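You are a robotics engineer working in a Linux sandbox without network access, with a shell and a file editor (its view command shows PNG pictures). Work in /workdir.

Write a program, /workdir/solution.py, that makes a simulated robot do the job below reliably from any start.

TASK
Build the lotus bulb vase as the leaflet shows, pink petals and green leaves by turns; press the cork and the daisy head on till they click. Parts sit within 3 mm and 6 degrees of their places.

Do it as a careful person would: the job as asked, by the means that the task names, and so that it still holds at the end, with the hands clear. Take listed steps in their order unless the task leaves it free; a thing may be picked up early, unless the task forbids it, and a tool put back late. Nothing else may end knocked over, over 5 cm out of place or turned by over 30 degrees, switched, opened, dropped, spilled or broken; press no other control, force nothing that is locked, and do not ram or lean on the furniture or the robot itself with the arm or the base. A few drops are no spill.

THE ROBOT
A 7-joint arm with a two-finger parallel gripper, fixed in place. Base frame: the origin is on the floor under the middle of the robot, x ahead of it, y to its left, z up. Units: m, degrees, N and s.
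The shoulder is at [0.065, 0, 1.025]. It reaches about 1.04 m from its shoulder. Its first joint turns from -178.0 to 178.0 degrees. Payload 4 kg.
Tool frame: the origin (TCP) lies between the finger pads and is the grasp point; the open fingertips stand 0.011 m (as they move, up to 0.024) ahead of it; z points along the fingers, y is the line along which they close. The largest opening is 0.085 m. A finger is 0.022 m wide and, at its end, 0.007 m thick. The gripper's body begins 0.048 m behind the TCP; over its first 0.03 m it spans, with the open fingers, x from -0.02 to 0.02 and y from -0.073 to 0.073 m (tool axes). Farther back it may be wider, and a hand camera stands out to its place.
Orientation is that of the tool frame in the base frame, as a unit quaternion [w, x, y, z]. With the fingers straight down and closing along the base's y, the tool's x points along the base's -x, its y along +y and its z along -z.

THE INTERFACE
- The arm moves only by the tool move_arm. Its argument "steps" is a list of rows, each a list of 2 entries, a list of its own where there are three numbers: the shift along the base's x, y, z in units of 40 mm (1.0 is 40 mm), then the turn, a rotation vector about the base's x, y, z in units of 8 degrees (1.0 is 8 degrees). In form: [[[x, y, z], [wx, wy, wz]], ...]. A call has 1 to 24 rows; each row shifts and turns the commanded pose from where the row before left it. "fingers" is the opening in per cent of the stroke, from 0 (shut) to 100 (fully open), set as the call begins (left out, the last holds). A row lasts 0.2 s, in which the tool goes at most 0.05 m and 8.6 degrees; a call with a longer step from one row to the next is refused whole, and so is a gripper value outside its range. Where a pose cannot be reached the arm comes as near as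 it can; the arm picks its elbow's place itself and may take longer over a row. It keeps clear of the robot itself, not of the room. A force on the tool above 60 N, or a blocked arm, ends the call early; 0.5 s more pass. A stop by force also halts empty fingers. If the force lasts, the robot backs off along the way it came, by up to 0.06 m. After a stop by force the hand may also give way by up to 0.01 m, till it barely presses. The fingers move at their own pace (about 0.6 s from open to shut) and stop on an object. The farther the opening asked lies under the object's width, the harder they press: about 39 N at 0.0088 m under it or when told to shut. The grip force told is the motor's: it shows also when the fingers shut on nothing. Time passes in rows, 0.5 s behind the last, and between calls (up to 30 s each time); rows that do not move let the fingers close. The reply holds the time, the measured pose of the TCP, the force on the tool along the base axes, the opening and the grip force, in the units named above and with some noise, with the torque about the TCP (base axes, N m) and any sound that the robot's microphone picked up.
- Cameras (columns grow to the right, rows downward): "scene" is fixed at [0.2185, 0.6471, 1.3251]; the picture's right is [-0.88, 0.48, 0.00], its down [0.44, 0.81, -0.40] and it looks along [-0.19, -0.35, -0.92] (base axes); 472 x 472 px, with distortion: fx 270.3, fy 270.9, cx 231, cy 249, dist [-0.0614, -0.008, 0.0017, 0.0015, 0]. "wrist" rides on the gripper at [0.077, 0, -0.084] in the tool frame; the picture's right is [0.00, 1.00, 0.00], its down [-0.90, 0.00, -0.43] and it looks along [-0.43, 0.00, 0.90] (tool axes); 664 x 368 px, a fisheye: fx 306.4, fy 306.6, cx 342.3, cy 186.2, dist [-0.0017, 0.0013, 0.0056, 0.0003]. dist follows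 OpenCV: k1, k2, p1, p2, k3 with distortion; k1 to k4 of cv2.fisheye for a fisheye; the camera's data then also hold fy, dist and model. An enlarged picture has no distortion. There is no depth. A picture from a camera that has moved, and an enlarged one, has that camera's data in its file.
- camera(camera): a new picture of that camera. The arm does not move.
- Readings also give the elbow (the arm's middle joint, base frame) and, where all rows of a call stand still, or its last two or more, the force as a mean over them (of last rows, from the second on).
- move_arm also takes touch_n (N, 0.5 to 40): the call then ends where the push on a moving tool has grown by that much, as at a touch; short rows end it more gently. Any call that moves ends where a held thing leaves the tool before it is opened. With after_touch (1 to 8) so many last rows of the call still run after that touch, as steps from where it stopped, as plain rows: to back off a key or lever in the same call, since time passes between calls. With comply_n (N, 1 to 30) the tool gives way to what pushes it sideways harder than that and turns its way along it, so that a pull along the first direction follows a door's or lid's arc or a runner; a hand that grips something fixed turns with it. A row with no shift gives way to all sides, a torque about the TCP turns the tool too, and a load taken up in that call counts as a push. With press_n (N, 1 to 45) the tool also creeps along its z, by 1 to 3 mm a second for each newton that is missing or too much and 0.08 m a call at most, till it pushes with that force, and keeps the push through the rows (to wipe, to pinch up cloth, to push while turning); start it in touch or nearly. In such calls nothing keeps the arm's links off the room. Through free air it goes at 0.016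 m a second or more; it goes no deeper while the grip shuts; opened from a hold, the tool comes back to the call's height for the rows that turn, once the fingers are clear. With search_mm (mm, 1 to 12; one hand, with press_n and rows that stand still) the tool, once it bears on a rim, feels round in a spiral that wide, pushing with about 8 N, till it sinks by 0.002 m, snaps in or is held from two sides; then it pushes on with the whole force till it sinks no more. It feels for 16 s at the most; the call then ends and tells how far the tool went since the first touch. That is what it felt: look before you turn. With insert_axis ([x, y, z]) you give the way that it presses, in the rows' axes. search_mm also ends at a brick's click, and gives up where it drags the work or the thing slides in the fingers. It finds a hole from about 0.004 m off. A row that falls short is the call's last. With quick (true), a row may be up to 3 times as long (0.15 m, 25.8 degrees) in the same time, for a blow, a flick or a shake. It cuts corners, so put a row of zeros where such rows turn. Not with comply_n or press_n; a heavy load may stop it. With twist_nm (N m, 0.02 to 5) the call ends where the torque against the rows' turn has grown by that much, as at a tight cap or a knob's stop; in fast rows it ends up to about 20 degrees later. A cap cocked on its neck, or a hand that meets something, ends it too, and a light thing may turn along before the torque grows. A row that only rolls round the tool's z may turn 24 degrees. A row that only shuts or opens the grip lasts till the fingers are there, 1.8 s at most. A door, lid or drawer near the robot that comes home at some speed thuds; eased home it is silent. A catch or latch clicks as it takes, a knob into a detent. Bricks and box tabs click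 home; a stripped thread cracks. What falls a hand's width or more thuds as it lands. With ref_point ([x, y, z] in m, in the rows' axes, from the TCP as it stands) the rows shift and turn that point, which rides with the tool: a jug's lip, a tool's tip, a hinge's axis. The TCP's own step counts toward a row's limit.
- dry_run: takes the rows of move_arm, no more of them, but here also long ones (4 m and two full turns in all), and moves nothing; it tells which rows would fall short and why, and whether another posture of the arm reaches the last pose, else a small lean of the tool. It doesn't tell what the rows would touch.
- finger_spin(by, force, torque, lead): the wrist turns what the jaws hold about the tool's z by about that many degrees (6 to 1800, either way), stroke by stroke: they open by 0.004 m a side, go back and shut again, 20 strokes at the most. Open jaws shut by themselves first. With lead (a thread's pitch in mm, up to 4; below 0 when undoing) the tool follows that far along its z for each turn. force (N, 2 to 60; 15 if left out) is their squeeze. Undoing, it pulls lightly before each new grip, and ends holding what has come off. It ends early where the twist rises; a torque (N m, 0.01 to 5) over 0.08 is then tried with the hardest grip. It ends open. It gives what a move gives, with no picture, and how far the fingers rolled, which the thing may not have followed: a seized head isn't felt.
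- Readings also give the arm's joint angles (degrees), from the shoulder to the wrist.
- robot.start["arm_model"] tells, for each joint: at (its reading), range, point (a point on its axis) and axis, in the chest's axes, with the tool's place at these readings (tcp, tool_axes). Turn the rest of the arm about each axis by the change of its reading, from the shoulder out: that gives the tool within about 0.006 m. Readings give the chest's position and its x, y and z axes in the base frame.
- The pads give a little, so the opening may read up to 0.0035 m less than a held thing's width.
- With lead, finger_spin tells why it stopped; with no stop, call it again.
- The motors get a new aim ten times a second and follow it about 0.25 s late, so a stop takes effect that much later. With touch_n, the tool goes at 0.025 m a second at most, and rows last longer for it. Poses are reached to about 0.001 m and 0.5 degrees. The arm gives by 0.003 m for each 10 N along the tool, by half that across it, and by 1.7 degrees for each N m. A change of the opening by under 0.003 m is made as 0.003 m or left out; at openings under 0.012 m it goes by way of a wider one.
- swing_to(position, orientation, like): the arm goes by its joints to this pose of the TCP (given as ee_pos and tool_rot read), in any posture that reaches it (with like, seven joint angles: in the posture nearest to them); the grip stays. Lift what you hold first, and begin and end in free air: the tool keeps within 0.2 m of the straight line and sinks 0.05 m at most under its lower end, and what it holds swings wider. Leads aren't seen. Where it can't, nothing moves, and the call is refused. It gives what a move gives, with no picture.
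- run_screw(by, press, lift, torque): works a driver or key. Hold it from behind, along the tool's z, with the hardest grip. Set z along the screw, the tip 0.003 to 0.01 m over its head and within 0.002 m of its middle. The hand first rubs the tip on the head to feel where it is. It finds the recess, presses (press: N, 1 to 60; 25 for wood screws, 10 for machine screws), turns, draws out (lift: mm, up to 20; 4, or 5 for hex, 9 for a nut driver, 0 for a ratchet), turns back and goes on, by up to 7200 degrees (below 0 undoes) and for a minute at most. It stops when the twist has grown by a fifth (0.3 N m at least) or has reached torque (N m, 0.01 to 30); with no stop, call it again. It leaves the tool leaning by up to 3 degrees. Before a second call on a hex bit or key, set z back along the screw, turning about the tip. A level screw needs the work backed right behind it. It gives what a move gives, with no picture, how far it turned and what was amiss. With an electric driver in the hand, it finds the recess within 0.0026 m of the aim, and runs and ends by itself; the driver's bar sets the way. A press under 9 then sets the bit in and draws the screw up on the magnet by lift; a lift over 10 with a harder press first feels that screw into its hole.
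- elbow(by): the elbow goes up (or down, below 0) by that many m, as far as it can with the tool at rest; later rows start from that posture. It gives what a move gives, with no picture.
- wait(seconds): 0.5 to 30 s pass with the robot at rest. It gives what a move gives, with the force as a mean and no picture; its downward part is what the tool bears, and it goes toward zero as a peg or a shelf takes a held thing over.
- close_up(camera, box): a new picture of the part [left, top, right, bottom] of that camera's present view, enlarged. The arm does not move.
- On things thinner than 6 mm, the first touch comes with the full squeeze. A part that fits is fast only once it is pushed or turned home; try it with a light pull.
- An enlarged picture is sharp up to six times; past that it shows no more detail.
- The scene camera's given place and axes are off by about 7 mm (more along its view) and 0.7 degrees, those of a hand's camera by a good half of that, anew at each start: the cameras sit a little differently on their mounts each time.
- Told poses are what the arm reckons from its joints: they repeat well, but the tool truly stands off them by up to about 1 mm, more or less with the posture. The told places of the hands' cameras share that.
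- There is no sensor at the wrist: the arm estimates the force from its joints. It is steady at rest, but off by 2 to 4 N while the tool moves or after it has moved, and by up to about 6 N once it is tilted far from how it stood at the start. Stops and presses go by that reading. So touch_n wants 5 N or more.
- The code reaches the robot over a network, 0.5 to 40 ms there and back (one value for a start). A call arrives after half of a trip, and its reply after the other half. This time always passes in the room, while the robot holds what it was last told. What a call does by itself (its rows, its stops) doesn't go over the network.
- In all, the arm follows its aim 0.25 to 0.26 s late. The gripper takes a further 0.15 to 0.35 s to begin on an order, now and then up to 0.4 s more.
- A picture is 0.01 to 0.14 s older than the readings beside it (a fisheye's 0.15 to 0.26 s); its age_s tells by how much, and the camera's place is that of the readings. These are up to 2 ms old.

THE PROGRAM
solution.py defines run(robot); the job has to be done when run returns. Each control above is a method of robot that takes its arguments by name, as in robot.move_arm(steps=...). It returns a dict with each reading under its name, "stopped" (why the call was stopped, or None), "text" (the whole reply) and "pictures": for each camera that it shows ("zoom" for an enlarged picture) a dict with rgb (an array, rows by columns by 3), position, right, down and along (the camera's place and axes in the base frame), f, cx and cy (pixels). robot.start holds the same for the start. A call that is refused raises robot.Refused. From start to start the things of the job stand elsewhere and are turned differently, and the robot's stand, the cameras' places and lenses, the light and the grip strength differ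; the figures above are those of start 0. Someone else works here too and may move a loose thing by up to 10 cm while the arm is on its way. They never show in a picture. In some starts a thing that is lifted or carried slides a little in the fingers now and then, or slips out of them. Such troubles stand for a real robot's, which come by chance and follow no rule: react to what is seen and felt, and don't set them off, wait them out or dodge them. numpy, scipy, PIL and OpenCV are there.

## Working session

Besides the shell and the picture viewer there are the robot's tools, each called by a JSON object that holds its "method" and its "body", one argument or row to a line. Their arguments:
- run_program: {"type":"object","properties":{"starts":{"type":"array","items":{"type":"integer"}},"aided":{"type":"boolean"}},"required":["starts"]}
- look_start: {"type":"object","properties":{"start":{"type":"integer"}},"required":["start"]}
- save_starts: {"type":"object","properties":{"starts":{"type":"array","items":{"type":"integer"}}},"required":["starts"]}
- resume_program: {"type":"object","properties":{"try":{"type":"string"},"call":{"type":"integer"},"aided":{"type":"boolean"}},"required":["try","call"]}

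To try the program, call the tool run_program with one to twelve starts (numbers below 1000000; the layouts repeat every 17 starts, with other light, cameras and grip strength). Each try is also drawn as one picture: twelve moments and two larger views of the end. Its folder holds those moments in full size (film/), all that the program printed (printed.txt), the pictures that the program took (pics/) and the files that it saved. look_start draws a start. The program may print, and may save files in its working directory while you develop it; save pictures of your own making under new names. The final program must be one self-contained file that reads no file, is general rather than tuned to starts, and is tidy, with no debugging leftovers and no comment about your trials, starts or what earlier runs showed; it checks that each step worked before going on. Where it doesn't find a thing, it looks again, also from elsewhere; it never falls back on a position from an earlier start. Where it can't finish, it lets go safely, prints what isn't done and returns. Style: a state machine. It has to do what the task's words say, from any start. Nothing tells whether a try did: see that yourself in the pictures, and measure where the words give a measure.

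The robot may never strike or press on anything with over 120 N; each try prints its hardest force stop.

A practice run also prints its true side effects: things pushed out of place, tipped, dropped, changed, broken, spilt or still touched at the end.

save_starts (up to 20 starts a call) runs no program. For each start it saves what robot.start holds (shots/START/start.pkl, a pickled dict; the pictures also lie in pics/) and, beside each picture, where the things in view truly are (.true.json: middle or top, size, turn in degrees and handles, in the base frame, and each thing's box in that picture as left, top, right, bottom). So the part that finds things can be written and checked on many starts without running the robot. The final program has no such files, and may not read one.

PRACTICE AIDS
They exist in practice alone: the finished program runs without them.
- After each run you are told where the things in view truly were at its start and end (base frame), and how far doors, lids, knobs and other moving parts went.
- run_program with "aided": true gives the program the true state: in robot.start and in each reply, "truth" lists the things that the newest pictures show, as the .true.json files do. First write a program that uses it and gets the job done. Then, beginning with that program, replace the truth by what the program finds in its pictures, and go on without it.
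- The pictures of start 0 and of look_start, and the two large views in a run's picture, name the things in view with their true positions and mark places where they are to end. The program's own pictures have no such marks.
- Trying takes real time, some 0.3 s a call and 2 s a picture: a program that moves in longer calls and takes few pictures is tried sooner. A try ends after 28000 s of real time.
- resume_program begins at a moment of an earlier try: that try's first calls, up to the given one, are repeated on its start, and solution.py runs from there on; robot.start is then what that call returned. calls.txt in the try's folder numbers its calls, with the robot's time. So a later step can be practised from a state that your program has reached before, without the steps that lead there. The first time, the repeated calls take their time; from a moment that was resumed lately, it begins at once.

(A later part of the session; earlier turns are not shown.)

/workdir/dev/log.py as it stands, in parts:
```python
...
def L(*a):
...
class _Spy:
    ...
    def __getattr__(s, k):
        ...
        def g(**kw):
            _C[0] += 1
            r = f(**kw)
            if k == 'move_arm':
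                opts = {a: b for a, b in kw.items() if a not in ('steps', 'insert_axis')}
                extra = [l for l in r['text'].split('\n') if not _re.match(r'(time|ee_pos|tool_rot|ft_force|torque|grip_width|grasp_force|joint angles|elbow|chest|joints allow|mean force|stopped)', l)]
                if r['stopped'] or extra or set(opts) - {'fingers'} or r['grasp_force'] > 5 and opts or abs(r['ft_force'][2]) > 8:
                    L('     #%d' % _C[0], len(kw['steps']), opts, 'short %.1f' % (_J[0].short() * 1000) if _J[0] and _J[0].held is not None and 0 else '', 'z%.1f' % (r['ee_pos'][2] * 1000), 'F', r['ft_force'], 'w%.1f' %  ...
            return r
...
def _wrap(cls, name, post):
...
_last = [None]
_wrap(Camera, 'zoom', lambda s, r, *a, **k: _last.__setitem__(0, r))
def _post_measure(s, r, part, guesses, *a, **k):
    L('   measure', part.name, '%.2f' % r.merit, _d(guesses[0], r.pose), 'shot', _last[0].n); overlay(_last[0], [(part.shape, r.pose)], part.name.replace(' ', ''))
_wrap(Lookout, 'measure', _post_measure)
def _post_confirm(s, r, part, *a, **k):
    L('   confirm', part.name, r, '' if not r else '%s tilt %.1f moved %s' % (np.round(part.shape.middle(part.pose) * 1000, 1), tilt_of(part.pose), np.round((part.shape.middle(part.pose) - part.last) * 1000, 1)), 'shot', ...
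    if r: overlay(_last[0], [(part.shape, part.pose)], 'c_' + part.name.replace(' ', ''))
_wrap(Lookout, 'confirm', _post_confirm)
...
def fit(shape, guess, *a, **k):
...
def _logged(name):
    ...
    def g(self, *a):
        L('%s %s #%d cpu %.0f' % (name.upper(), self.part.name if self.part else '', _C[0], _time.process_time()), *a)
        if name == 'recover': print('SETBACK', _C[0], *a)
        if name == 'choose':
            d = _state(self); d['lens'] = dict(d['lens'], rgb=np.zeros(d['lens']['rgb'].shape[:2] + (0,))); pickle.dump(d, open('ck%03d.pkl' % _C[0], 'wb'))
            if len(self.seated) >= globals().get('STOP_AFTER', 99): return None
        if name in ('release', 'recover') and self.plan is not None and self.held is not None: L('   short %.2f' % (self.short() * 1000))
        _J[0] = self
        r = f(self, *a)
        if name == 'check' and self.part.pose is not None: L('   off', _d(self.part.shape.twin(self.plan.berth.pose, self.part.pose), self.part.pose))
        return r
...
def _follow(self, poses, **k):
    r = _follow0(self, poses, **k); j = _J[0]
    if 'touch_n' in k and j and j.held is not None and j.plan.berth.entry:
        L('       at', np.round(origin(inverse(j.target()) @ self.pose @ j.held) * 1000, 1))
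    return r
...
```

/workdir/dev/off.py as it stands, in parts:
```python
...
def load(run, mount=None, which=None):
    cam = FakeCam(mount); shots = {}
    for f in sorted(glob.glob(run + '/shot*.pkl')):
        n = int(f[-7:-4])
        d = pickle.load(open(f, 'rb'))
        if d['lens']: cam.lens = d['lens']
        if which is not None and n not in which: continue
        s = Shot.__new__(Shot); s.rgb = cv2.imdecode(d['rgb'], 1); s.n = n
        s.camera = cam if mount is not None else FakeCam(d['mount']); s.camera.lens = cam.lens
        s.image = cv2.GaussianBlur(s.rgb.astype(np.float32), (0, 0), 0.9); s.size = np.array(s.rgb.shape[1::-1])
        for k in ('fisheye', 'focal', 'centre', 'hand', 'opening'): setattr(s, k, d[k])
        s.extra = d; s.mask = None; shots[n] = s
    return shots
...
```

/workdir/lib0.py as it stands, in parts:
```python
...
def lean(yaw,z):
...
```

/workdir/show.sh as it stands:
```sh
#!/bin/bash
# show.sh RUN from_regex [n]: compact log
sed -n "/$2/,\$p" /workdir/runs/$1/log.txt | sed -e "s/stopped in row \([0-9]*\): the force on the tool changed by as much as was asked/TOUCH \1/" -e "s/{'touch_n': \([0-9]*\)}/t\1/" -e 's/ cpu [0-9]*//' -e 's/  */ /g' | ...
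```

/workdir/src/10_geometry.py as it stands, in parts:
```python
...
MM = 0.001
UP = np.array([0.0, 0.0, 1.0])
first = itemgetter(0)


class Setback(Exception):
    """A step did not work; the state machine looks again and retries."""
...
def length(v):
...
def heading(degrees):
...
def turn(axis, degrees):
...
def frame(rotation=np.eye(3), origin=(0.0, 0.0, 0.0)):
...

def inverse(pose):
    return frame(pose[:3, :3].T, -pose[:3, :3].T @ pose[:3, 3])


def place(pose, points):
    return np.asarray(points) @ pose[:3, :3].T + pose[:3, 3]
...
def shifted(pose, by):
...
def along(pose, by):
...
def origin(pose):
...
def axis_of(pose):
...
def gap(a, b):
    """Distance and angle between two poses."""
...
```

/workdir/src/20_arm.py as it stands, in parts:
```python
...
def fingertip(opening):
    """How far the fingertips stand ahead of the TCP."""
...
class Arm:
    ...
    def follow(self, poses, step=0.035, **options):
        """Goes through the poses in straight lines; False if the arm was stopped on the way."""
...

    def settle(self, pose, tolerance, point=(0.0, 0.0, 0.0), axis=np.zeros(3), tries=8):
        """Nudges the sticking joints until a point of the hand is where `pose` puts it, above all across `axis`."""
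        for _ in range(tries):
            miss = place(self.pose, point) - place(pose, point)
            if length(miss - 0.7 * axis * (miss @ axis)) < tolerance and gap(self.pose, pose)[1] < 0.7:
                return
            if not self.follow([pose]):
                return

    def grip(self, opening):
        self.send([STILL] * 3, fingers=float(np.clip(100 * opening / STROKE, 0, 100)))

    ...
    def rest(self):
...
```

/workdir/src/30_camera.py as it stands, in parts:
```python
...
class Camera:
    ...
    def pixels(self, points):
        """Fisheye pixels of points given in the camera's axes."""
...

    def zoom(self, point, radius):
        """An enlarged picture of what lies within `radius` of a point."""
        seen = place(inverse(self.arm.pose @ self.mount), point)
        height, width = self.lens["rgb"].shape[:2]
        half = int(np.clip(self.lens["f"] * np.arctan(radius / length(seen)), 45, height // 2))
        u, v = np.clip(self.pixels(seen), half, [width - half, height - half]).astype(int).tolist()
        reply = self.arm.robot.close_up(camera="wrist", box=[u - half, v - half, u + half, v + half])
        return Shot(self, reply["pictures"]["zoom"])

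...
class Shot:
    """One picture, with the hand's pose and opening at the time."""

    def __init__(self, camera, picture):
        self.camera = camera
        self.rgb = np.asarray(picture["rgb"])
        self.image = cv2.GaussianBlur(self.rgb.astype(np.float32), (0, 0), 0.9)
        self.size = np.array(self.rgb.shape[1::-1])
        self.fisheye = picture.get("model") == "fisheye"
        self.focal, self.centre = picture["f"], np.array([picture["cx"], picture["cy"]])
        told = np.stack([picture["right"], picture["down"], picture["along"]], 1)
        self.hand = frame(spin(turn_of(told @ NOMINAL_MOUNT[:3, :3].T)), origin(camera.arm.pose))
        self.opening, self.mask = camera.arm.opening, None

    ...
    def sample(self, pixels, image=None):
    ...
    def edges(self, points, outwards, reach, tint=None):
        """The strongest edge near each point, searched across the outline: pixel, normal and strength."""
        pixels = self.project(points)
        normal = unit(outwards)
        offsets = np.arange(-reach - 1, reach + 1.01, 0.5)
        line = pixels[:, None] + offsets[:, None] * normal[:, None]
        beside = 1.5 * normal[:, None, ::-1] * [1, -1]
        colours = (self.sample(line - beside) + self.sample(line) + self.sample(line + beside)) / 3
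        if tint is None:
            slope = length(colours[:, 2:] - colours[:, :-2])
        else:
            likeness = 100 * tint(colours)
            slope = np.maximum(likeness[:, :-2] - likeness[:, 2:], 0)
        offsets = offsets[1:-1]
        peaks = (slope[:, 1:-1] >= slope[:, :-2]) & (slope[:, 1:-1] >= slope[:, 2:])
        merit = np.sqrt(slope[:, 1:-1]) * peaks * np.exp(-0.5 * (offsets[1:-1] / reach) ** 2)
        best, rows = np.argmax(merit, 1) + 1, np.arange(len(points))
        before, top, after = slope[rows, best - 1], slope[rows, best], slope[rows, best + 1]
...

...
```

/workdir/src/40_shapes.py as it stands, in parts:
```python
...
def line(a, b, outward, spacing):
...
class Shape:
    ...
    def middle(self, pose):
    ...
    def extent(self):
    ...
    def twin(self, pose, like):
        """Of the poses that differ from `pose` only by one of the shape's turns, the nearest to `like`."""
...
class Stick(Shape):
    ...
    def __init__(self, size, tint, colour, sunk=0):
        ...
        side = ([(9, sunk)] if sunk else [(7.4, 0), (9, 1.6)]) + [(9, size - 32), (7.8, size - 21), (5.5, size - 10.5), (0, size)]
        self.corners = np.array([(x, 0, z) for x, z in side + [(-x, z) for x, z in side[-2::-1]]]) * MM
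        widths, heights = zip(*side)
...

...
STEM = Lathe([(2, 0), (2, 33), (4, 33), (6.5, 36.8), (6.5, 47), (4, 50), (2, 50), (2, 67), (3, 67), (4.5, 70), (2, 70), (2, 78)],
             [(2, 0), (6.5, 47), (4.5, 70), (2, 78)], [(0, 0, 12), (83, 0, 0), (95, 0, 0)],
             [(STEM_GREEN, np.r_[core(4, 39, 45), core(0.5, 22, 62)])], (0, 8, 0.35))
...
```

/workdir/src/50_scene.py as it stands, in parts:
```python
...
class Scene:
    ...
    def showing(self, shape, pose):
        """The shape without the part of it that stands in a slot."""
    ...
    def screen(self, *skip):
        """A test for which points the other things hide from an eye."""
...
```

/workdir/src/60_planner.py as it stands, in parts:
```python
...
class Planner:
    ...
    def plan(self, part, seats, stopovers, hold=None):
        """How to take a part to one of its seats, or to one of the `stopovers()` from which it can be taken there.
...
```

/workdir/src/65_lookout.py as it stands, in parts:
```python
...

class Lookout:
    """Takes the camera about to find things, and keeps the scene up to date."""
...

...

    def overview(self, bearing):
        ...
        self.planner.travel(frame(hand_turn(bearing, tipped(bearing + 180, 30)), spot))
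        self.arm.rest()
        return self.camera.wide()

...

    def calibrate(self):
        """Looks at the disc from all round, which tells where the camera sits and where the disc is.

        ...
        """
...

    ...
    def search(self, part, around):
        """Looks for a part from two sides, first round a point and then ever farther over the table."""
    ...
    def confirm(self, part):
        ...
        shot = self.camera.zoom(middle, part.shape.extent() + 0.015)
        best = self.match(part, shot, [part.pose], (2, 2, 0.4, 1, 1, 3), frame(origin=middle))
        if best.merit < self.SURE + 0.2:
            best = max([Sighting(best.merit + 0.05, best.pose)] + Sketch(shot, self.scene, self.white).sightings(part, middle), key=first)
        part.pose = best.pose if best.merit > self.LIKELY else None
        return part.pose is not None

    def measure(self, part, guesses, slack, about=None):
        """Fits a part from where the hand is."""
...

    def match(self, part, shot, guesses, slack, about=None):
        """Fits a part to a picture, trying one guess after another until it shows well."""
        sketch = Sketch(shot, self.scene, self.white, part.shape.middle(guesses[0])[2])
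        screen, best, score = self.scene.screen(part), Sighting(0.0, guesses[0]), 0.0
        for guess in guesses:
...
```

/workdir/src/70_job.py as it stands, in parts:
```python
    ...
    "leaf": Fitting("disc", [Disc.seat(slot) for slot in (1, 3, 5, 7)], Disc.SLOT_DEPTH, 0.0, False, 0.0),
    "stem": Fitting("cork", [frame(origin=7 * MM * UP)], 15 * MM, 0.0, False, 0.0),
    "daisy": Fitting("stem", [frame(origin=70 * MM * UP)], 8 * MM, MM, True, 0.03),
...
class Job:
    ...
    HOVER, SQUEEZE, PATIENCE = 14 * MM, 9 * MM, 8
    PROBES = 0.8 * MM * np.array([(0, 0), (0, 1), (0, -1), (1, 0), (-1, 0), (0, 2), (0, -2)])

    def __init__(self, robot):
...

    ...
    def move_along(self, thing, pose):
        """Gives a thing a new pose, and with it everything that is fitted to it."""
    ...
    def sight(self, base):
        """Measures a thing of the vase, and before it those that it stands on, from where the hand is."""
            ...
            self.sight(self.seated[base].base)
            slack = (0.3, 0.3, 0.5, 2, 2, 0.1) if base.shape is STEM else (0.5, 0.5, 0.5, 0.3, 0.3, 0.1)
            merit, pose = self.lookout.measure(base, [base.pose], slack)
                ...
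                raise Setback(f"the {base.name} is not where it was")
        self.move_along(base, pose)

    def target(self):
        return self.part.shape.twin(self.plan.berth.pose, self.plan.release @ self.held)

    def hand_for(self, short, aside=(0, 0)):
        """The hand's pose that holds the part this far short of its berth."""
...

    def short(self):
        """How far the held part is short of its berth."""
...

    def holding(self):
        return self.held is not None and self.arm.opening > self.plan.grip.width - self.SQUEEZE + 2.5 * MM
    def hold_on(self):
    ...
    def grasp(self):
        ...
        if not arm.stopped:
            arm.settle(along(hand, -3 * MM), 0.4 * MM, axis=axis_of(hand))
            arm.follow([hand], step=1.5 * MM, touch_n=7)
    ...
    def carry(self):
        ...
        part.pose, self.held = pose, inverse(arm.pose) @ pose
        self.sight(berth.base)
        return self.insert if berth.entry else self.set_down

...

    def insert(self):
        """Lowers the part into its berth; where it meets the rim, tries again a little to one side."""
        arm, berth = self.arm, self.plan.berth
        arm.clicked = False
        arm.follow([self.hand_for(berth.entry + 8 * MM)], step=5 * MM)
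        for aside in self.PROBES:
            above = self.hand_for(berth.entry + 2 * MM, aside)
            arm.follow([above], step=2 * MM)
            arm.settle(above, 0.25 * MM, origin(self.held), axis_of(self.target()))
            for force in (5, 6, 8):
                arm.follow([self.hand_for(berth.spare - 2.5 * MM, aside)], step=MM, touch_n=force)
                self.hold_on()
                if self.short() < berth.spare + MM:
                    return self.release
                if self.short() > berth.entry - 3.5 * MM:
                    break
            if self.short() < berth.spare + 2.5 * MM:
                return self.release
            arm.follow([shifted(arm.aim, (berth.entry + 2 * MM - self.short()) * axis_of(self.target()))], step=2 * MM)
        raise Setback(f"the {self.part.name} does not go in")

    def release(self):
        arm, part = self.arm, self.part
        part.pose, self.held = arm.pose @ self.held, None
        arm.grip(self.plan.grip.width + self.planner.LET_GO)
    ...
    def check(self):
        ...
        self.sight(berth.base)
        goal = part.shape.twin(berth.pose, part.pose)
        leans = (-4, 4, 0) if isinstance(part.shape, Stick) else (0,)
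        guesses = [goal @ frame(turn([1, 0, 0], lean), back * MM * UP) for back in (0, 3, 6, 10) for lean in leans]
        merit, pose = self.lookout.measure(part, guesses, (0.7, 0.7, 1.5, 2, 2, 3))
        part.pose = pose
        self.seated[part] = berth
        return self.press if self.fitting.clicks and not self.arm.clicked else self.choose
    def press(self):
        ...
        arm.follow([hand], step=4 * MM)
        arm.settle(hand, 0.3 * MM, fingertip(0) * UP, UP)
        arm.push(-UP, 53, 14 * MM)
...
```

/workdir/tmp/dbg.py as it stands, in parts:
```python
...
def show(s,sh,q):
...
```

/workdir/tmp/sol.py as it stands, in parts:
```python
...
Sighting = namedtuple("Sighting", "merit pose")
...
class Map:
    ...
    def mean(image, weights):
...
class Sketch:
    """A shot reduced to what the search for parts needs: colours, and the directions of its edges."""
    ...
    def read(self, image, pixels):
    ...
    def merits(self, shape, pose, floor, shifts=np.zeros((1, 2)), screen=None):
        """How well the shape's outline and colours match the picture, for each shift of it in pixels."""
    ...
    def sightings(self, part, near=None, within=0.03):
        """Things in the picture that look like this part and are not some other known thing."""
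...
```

```bash
cd /workdir
python3 - <<'EOF'
p='/workdir/src/10_geometry.py'; s=open(p).read()
s=s.replace('''def inverse(pose):
    return frame(pose[:3, :3].T, -pose[:3, :3].T @ pose[:3, 3])


''','').replace("first = itemgetter(0)\n","first, inverse = itemgetter(0), np.linalg.inv\n")
open(p,'w').write(s)

p='/workdir/src/20_arm.py'; s=open(p).read()
a=s.index("    def settle("); b=s.index("    def grip(")
s=s[:a]+'''    def settle(self, pose, back, tolerance, point=(0.0, 0.0, 0.0)):
        """Comes at `pose` from the side `back` until, for all the joints' friction, a point of the hand is on its line."""
        for _ in range(7):
            miss = place(self.pose, point) - place(pose, point)
            if length(miss - 0.8 * back * (miss @ back)) < tolerance and gap(self.pose, pose)[1] < 0.7:
                return
            if not self.follow([shifted(pose, 3.9 * MM * back), pose], step=MM):
                return

'''+s[b:]
open(p,'w').write(s)

p='/workdir/src/30_camera.py'; s=open(p).read()
a=s.index("    def zoom("); b=s.index("    def calibrate(")
s=s[:a]+'''    def box(self, point, radius):
        """The square of the present view that holds what lies within `radius` of a point."""
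        seen = place(inverse(self.arm.pose @ self.mount), point)
        height, width = self.lens["rgb"].shape[:2]
        half = int(np.clip(self.lens["f"] * np.arctan(radius / length(seen)), 45, height // 2))
        u, v = np.clip(self.pixels(seen), half, [width - half, height - half]).astype(int).tolist()
        return [u - half, v - half, u + half, v + half]

    def enlarge(self, box):
        return Shot(self, self.arm.robot.close_up(camera="wrist", box=box)["pictures"]["zoom"])

    def zoom(self, point, radius):
        return self.enlarge(self.box(point, radius))

'''+s[b:]
s=s.replace('''    """One picture, with the hand's pose and opening at the time."""
''','''    """One picture, with the hand's pose and opening at the time.

    `echoes` are the same cut-out taken with the hand elsewhere: only what rides with the hand has edges in all of them.
    """
''').replace("self.opening, self.mask = camera.arm.opening, None","self.opening, self.mask, self.echoes = camera.arm.opening, None, []")
a=s.index("        colours = (self.sample(line - beside)"); b=s.index("        offsets = offsets[1:-1]")
s=s[:a]+'''        slope = np.inf
        for image in [self.image] + self.echoes:
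            colours = np.mean([self.sample(line + side * beside, image) for side in (-1, 0, 1)], 0)
            if tint is None:
                slope = np.minimum(slope, length(colours[:, 2:] - colours[:, :-2]))
            else:
                slope = np.minimum(slope, 100 * np.maximum(tint(colours[:, :-2]) - tint(colours[:, 2:]), 0))
'''+s[b:]
open(p,'w').write(s)

p='/workdir/src/40_shapes.py'; s=open(p).read()
s=s.replace('''        self.corners = np.array([(x, 0, z) for x, z in side + [(-x, z) for x, z in side[-2::-1]]]) * MM''','''        self.corners = np.array([(x, 0, z) for x, z in side + [(-x, z) for x, z in side[-2::-1]]]) * [0.99, 1, 1] * MM''')
open(p,'w').write(s)

p='/workdir/src/65_lookout.py'; s=open(p).read()
s=s.replace('''    def match(self''','''    def measure_held(self, part, held):
        """How a part sits in the fingers: as it was taken unless the pictures show that it slid or turned."""
        arm, start = self.arm, self.arm.aim
        box = self.camera.box(part.shape.middle(arm.pose @ held), part.shape.extent() + 0.008)
        arm.follow([shifted(start, 5 * MM * (start[:3, 1] - axis_of(start)) + 5 * MM * UP)], step=4 * MM)
        echo = self.camera.enlarge(box)
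        arm.follow([start], step=4 * MM)
        shot = self.camera.enlarge(box)
        shot.echoes.append(echo.image)
        best = self.match(part, shot, [arm.pose @ held], (2, 0.4, 0.15, 1, 3, 3), arm.pose)
        if best.merit < self.SURE or best.support < 0.75:
            pivot = frame(origin=(fingertip(arm.opening) - 8 * MM) * UP)
            slides = [pivot @ frame(turn([0, 1, 0], angle), [x * MM, 0, z * MM]) @ inverse(pivot) for angle in (0, -7, 7, -15, 15)
                      for x, z in ((0, 0), (0, 4), (0, -4), (4, 0), (-4, 0), (0, 8))]
            slid = self.match(part, shot, [arm.pose @ slide @ held for slide in slides], (3, 0.4, 3, 1, 6, 4), arm.pose)
            best = slid if slid.score > best.score + 0.1 else best
        return best

    def match(self''')
a=s.index("        screen, best, score =")
s=s[:a]+'''        screen, best = self.scene.screen(part), Match(0.0, 0.0, guesses[0])
        for guess in guesses:
            shape = self.scene.showing(part.shape, guess)
            pose, support = fit(shape, guess, [shot], slack, about, screen, (3, 2, 1, 0.5, 0.3))
            match = Match(sketch.merits(shape, pose, self.scene.table, screen=screen)[0], support, pose)
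            if match.score > best.score + 0.04:
                best = match
            if best.merit > self.SURE and best.support > 0.8:
                break
        return best
'''
s=s.replace('''class Lookout:''','''class Match(namedtuple("Match", "merit support pose")):
    """A fitted pose, how well colours and edges agree with it roughly, and the share of its outline that is met exactly."""

    @property
    def score(self):
        return self.merit + 0.5 * self.support


class Lookout:''')
s=s.replace('''        best = self.match(part, shot, [part.pose], (2, 2, 0.4, 1, 1, 3), frame(origin=middle))
        if best.merit < self.SURE + 0.2:
            best = max([Sighting(best.merit + 0.05, best.pose)] + Sketch(shot, self.scene, self.white).sightings(part, middle), key=first)
''','''        best = self.match(part, shot, [part.pose], (2, 2, 0.4, 1, 1, 3), frame(origin=middle))
        if best.merit < self.SURE or best.support < 0.7:
            best = max([Sighting(best.merit + 0.05, best.pose)] + Sketch(shot, self.scene, self.white).sightings(part, middle), key=first)
''')
open(p,'w').write(s)

p='/workdir/src/70_job.py'; s=open(p).read()
s=s.replace('[frame(origin=7 * MM * UP)], 15 * MM','[frame(origin=4 * MM * UP)], 18 * MM')
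s=s.replace('''    PROBES = 0.8 * MM * np.array([(0, 0), (0, 1), (0, -1), (1, 0), (-1, 0), (0, 2), (0, -2)])
''','''    OFFSETS = np.array(list(product(np.linspace(-3, 3, 21), repeat=2))) * MM
''')
a=s.index("            slack = (0.3, 0.3, 0.5, 2, 2, 0.1)"); b=s.index("        self.move_along(base, pose)")
s=s[:a]+'''            if base.shape is STEM:
                merit, _, pose = self.lookout.measure(base, [base.pose] + self.likely_poses(base), (0.3, 0.3, 0.3, 2, 2, 0.1))
            else:
                merit, _, pose = self.lookout.measure(base, [base.pose], (0.5, 0.5, 0.5, 0.3, 0.3, 0.1))
            if merit < 0.4:
                raise Setback(f"the {base.name} is not where it was")
'''+s[b:]
s=s.replace('''    def target(self):''','''    def likely_poses(self, part, berth=None):
        """The ways in which a part may sit in its seat: sticks and the stem have play, and lean."""
        goal = part.shape.twin((berth or self.seated[part]).pose, part.pose)
        if isinstance(part.shape, Stick):
            return [goal @ frame(turn([1, 0, 0], lean)) for lean in (-4, 4, 0)]
        return [goal] + [goal @ frame(turn(heading(way), 2.5)) for way in range(0, 360, 60) if part.shape is STEM]

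    def target(self):''')
s=s.replace("arm.settle(along(hand, -3 * MM), 0.4 * MM, axis=axis_of(hand))","arm.settle(along(hand, -3 * MM), -axis_of(hand), 0.5 * MM)")
s=s.replace("arm.settle(hand, 0.3 * MM, fingertip(0) * UP, UP)","arm.settle(hand, UP, 0.3 * MM, fingertip(0) * UP)")
a=s.index("        arm.rest()\n        self.hold_on()"); b=s.index("        self.sight(berth.base)\n        return self.insert")
s=s[:a]+'''        merit, _, pose = self.lookout.measure_held(part, self.held)
        self.hold_on()
        if merit < 0.4:
            raise Setback(f"the {part.name} does not show in the fingers")
        part.pose, self.held = pose, inverse(arm.pose) @ pose
'''+s[b:]
a=s.index("    def insert("); b=s.index("    def release(")
s=s[:a]+'''    def insert(self):
        """Lowers the part into its berth; where it meets the rim, tries the likeliest spot that is left."""
        arm, berth, back = self.arm, self.plan.berth, axis_of(self.target())
        spread = np.array([0.5 if isinstance(self.part.shape, Stick) else 1.0, 1.0]) * MM
        chances = np.exp(-0.5 * length(self.OFFSETS / spread) ** 2)
        arm.clicked = False
        arm.follow([self.hand_for(berth.entry + 7 * MM)], step=5 * MM)
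        for _ in range(7):
            aside = self.OFFSETS[chances.argmax()]
            above = self.hand_for(berth.entry + 2 * MM, aside)
            arm.follow([shifted(above, 3.9 * MM * back), above], step=1.5 * MM)
            arm.settle(above, back, 0.25 * MM, origin(self.held))
            for force in (5, 6, 8):
                arm.follow([self.hand_for(berth.spare - 2.5 * MM, aside)], step=MM, touch_n=force)
                self.hold_on()
                if not berth.spare + MM < self.offset()[2] < berth.entry - 3.5 * MM:
                    break
            if self.offset()[2] < berth.spare + 2.5 * MM:
                return self.release
            chances *= 1 - 0.9 * np.exp(-length((self.OFFSETS - self.offset()[:2]) * spread / (0.65 * MM ** 2)) ** 2)
            arm.follow([shifted(arm.aim, (berth.entry + 4 * MM - self.offset()[2]) * back)], step=2 * MM)
        raise Setback(f"the {self.part.name} does not go in")

'''+s[b:]
a=s.index("    def short("); b=s.index("    def holding(")
s=s[:a]+'''    def offset(self):
        """Where the held part is, seen from its berth."""
        return origin(inverse(self.target()) @ self.arm.pose @ self.held)

'''+s[b:]
a=s.index("        goal = part.shape.twin(berth.pose, part.pose)\n        leans"); b=s.index("        part.pose = pose\n        self.seated")
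s=s[:a]+'''        guesses = [along(pose, back * MM) for back in (0, 3, 6, 10) for pose in self.likely_poses(part, berth)]
        merit, _, pose = self.lookout.measure(part, guesses, (0.7, 0.7, 1.5, 2, 2, 3))
'''+s[b:]
open(p,'w').write(s)

p='/workdir/dev/log.py'; s=open(p).read()
s=s.replace("_wrap(Camera, 'zoom'","_wrap(Camera, 'enlarge'").replace("L('   measure', part.name, '%.2f' % r.merit,","L('   measure', part.name, '%.2f/%.2f' % (r.merit, r.support),")
s=s.replace("_wrap(Lookout, 'measure', _post_measure)","_wrap(Lookout, 'measure', _post_measure)\ndef _post_held(s, r, part, held):\n    _post_measure(s, r, part, [s.arm.pose @ held]); pickle.dump((part.name, held, inverse(s.arm.pose) @ r.pose), open('held%03d.pkl' % _last[0].n, 'wb'))\n_wrap(Lookout, 'measure_held', _post_held)")
s=s.replace("(self.short() * 1000)","(self.offset()[2] * 1000)").replace("""'short %.1f' % (_J[0].short() * 1000) if _J[0] and _J[0].held is not None and 0 else '', ""","")
s=s.replace("L('       at', np.round(origin(inverse(j.target()) @ self.pose @ j.held) * 1000, 1))","L('       at', np.round(j.offset() * 1000, 1), 'aim', np.round(origin(inverse(j.target()) @ poses[-1] @ j.held)[:2] * 1000, 1))")
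open(p,'w').write(s)
p='/workdir/dev/off.py'; s=open(p).read()
s=s.replace("s.mask = None;","s.mask = None; s.echoes = [];")
open(p,'w').write(s)
EOF
cat > ins.py <<'EOF'
# ins.py RUN...: one line per insertion
import sys,re
for run in sys.argv[1:]:
    print('==',run); out=''
    for l in open(f'/workdir/runs/{run}/log.txt'):
        l=re.sub(r'\[ +','[',re.sub(' +',' ',l.strip()))
        if l.startswith('CARRY'): out+='\n'+l.split('#')[0][6:]+lean; seen=False
        elif l.startswith('plan'): lean=l.split()[5]
        elif l.startswith('measure') and out and not seen and 'seen' in dir(): seen=True; m=re.search(r'(\S+/\S+) (\[.*?\]).*shot (\d+)',l); out+=f' #{m[3]} {m[1]} {m[2]}:'
        elif l.startswith('at '): out+=' '+re.sub(r'\] aim \[','|',l[3:])
        elif l.startswith('RECOVER'): out+=' FAIL '+l.split(' ',5)[-1][-30:]
        elif l.startswith('measure'): last=re.search(r'(\S+/\S+)',l)[1]
        elif l.startswith('off'): out+=' => '+last+l[3:].replace(' mm','').replace(' deg','')
    print(out.strip())
EOF
./build.sh dev/hooks.py dev/log.py
```

```text
(no output)
```

{"method": "run_program", "body": {
  "starts": [11,4,9]
}}

```text
start 11: the program ran to its end; ended at 503 s after 328 calls; force stops 0; side effects: none; picture: runs/028_start11/film.png
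truly, at the start (base frame, m): slotted lotus disc middle [0.491, 0.338, 0.774], turned -47.0 degrees; pink craft stick petal middle [0.219, 0.482, 0.812], turned 44.0 degrees; green craft stick leaf middle [0.288, 0.412, 0.801], turned 44.0 degrees; pink craft stick petal middle [0.311, 0.502, 0.812], turned 44.0 degrees; green craft stick leaf middle [0.253, 0.448, 0.801], turned 44.0 degrees; pink craft stick petal middle [0.324, 0.374, 0.812], turned 44.0 degrees; green craft stick leaf middle [0.275, 0.539, 0.801], turned 44.0 degrees; pink craft stick petal middle [0.381, 0.43, 0.812], turned 44.0 degrees; green craft stick leaf middle [0.345, 0.467, 0.801], turned 44.0 degrees; large pearl ring middle [0.523, 0.121, 0.779], turned -45.0 degrees; dabbed bulb middle [0.602, 0.191, 0.825], turned -45.0 degrees; small pearl ring middle [0.572, 0.071, 0.778], turned -45.0 degrees; cork middle [0.673, 0.051, 0.779], turned -107.0 degrees; daisy head middle [0.701, 0.203, 0.771], turned -134.0 degrees; petal board middle [0.299, 0.457, 0.769], turned -46.0 degrees; lotus leaflet middle [0.617, 0.547, 0.893], turned -53.0 degrees
truly, at the end (base frame, m): slotted lotus disc middle [0.491, 0.338, 0.774], turned -47.0 degrees; pink craft stick petal middle [0.446, 0.295, 0.807], turned -47.0 degrees; green craft stick leaf middle [0.287, 0.412, 0.801], turned 44.0 degrees; pink craft stick petal middle [0.254, 0.514, 0.779], turned 35.0 degrees; green craft stick leaf middle [0.253, 0.448, 0.801], turned 44.0 degrees; pink craft stick petal middle [0.448, 0.384, 0.807], turned 43.0 degrees; green craft stick leaf middle [0.273, 0.541, 0.801], turned 44.0 degrees; pink craft stick petal middle [0.535, 0.292, 0.807], turned 43.0 degrees; green craft stick leaf middle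 [0.345, 0.467, 0.801], turned 44.0 degrees; large pearl ring middle [0.491, 0.338, 0.784], turned -40.0 degrees; dabbed bulb middle [0.492, 0.339, 0.833], turned -31.0 degrees; small pearl ring middle [0.492, 0.339, 0.857], turned -53.0 degrees; flower stem middle [0.661, 0.152, 0.807], turned -45.0 degrees; cork middle [0.492, 0.339, 0.889], turned -128.0 degrees; daisy head middle [0.701, 0.203, 0.771], turned -134.0 degrees; petal board middle [0.299, 0.458, 0.769], turned -46.0 degrees
truly, parts that move: tweezers arm turns from 0 (shut) to 4 (open) degrees: -0 at the start, -0 to -0 on the way, -0 at the end; turntable plate turns from 0 (shut) to 360 (open) degrees: -0 at the start, -0 to -0 on the way, -0 at the end
SETBACK 196 the hand did not get where it should (stopped in row 4: the held thing left the tool; the commanded pose is now the measured one)
SETBACK 318 there is no way to move the petal
SETBACK 323 there is no way to move the petal
SETBACK 328 there is no way to move the petal
calls 328 shots 69 cpu 50

start 4: the program ran to its end; ended at 1380 s after 833 calls; force stops 0; side effects: lotus bloom is still touched; picture: runs/028_start4/film.png
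truly, at the start (base frame, m): slotted lotus disc middle [0.42, 0.47, 0.774], turned -47.0 degrees; pink craft stick petal middle [0.155, 0.682, 0.812], turned 34.0 degrees; green craft stick leaf middle [0.21, 0.601, 0.801], turned 34.0 degrees; pink craft stick petal middle [0.25, 0.686, 0.812], turned 34.0 degrees; green craft stick leaf middle [0.182, 0.642, 0.801], turned 34.0 degrees; pink craft stick petal middle [0.239, 0.558, 0.812], turned 34.0 degrees; green craft stick leaf middle [0.22, 0.729, 0.801], turned 34.0 degrees; pink craft stick petal middle [0.306, 0.603, 0.812], turned 34.0 degrees; green craft stick leaf middle [0.277, 0.646, 0.801], turned 34.0 degrees; large pearl ring middle [0.479, 0.307, 0.779], turned -48.0 degrees; dabbed bulb middle [0.56, 0.374, 0.825], turned -48.0 degrees; small pearl ring middle [0.526, 0.255, 0.778], turned -48.0 degrees; flower stem middle [0.618, 0.332, 0.807], turned -48.0 degrees; cork middle [0.553, 0.141, 0.779], turned -14.0 degrees; daisy head middle [0.718, 0.334, 0.771], turned -32.0 degrees
truly, at the end (base frame, m): slotted lotus disc middle [0.42, 0.471, 0.774], turned -47.0 degrees; pink craft stick petal middle [0.377, 0.516, 0.807], turned 43.0 degrees; green craft stick leaf middle [0.418, 0.412, 0.797], turned -2.0 degrees; pink craft stick petal middle [0.463, 0.425, 0.807], turned 43.0 degrees; green craft stick leaf middle [0.362, 0.473, 0.797], turned 88.0 degrees; pink craft stick petal middle [0.374, 0.428, 0.807], turned -47.0 degrees; green craft stick leaf middle [0.422, 0.529, 0.797], turned -2.0 degrees; pink craft stick petal middle [0.466, 0.514, 0.807], turned -47.0 degrees; green craft stick leaf middle [0.478, 0.468, 0.797], turned 88.0 degrees; dabbed bulb middle [0.42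, 0.47, 0.833], turned -24.0 degrees; small pearl ring middle [0.42, 0.47, 0.857], turned 32.0 degrees; flower stem middle [0.419, 0.469, 0.921], turned -25.0 degrees; cork middle [0.42, 0.47, 0.889], turned 20.0 degrees; daisy head middle [0.419, 0.468, 0.974], turned 11.0 degrees; trimmings board middle [0.556, 0.289, 0.77], turned -48.0 degrees; lotus leaflet middle [0.58, 0.738, 0.893], turned -53.0 degrees
SETBACK 396 the petal does not go in
SETBACK 523 the hand did not get where it should (no way there)
SETBACK 524 the hand did not get where it should (no way there)
SETBACK 525 the hand did not get where it should (no way there)
SETBACK 678 the daisy does not go in
SETBACK 739 the daisy does not go in
SETBACK 781 the daisy does not go in
SETBACK 833 the daisy does not go in
calls 833 shots 127 cpu 71

start 9: the program ran to its end; ended at 2050 s after 1139 calls; force stops 0; side effects: none; picture: runs/028_start9/film.png
truly, at the start (base frame, m): slotted lotus disc middle [0.369, 0.34, 0.774], turned -40.0 degrees; pink craft stick petal middle [0.068, 0.515, 0.812], turned 52.0 degrees; green craft stick leaf middle [0.146, 0.455, 0.801], turned 52.0 degrees; pink craft stick petal middle [0.157, 0.547, 0.812], turned 52.0 degrees; green craft stick leaf middle [0.106, 0.486, 0.801], turned 52.0 degrees; pink craft stick petal middle [0.186, 0.423, 0.812], turned 52.0 degrees; green craft stick leaf middle [0.116, 0.58, 0.801], turned 52.0 degrees; pink craft stick petal middle [0.236, 0.486, 0.812], turned 52.0 degrees; green craft stick leaf middle [0.195, 0.518, 0.801], turned 52.0 degrees; large pearl ring middle [0.417, 0.161, 0.779], turned -45.0 degrees; dabbed bulb middle [0.495, 0.232, 0.825], turned -45.0 degrees; small pearl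 ring middle [0.467, 0.112, 0.778], turned -45.0 degrees; flower stem middle [0.555, 0.193, 0.807], turned -45.0 degrees; cork middle [0.508, 0.01, 0.779], turned -39.0 degrees; daisy head middle [0.545, 0.09, 0.779], turned -45.0 degrees; trimmings board middle [0.495, 0.147, 0.77], turned -45.0 degrees
truly, at the end (base frame, m): slotted lotus disc middle [0.369, 0.34, 0.774], turned -40.0 degrees; pink craft stick petal middle [0.409, 0.388, 0.807], turned -40.0 degrees; pink craft stick petal middle [0.321, 0.38, 0.807], turned 50.0 degrees; large pearl ring middle [0.369, 0.339, 0.784], turned 29.0 degrees; dabbed bulb middle [0.369, 0.339, 0.833], turned -16.0 degrees; small pearl ring middle [0.369, 0.339, 0.857], turned 36.0 degrees; cork middle [0.369, 0.339, 0.889], turned 2.0 degrees; daisy head middle [0.369, 0.339, 0.965], turned -9.0 degrees; sanding block middle [-0.004, 0.859, 0.775], turned -45.0 degrees; petal board middle [0.151, 0.502, 0.769], turned -38.0 degrees; turntable plate middle [0.127, 0.905, 0.803], turned to -0.0 degrees (shut 0.0, open 360.0); painting turntable middle [0.127, 0.905, 0.779], turned -45.0 degrees; sponge middle [-0.096, 0.979, 0.776]
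truly, parts that move: tweezers arm turns from 0 (shut) to 4 (open) degrees: -0 at the start, -0 to -0 on the way, -0 at the end; glue gun trigger turns from 0 (shut) to 20 (open) degrees: -0 at the start, -0 to -0 on the way, -0 at the end; turntable plate turns from 0 (shut) to 360 (open) degrees: -0 at the start, -0 to -0 on the way, -0 at the end
SETBACK 524 the leaf does not go in
SETBACK 636 the cork is not where it was
SETBACK 801 the daisy is nowhere to be seen
SETBACK 969 the daisy is nowhere to be seen
SETBACK 1139 the daisy is nowhere to be seen
calls 1139 shots 270 cpu 233
```

```bash
cd /workdir; ls; wc -l src/*.py dev/*.py
```

```text
__pycache__
build.sh
cal0.py
cal1.py
ck.sh
dev
ins.py
kin.py
lib0.py
mont.py
pics
prof0.py
runs
shots
show.sh
solution.py
src
start0
t.py
tmp
vis0.py
   144 src/10_geometry.py
   158 src/20_arm.py
   214 src/30_camera.py
   322 src/40_shapes.py
   121 src/50_scene.py
   196 src/55_finder.py
   162 src/60_planner.py
   171 src/65_lookout.py
   269 src/70_job.py
    22 dev/hooks.py
    94 dev/log.py
    42 dev/off.py
    25 dev/parts_off.py
    26 dev/reach.py
    32 dev/survey_test.py
    15 dev/t_press.py
    26 dev/t_probe.py
  2039 total
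```

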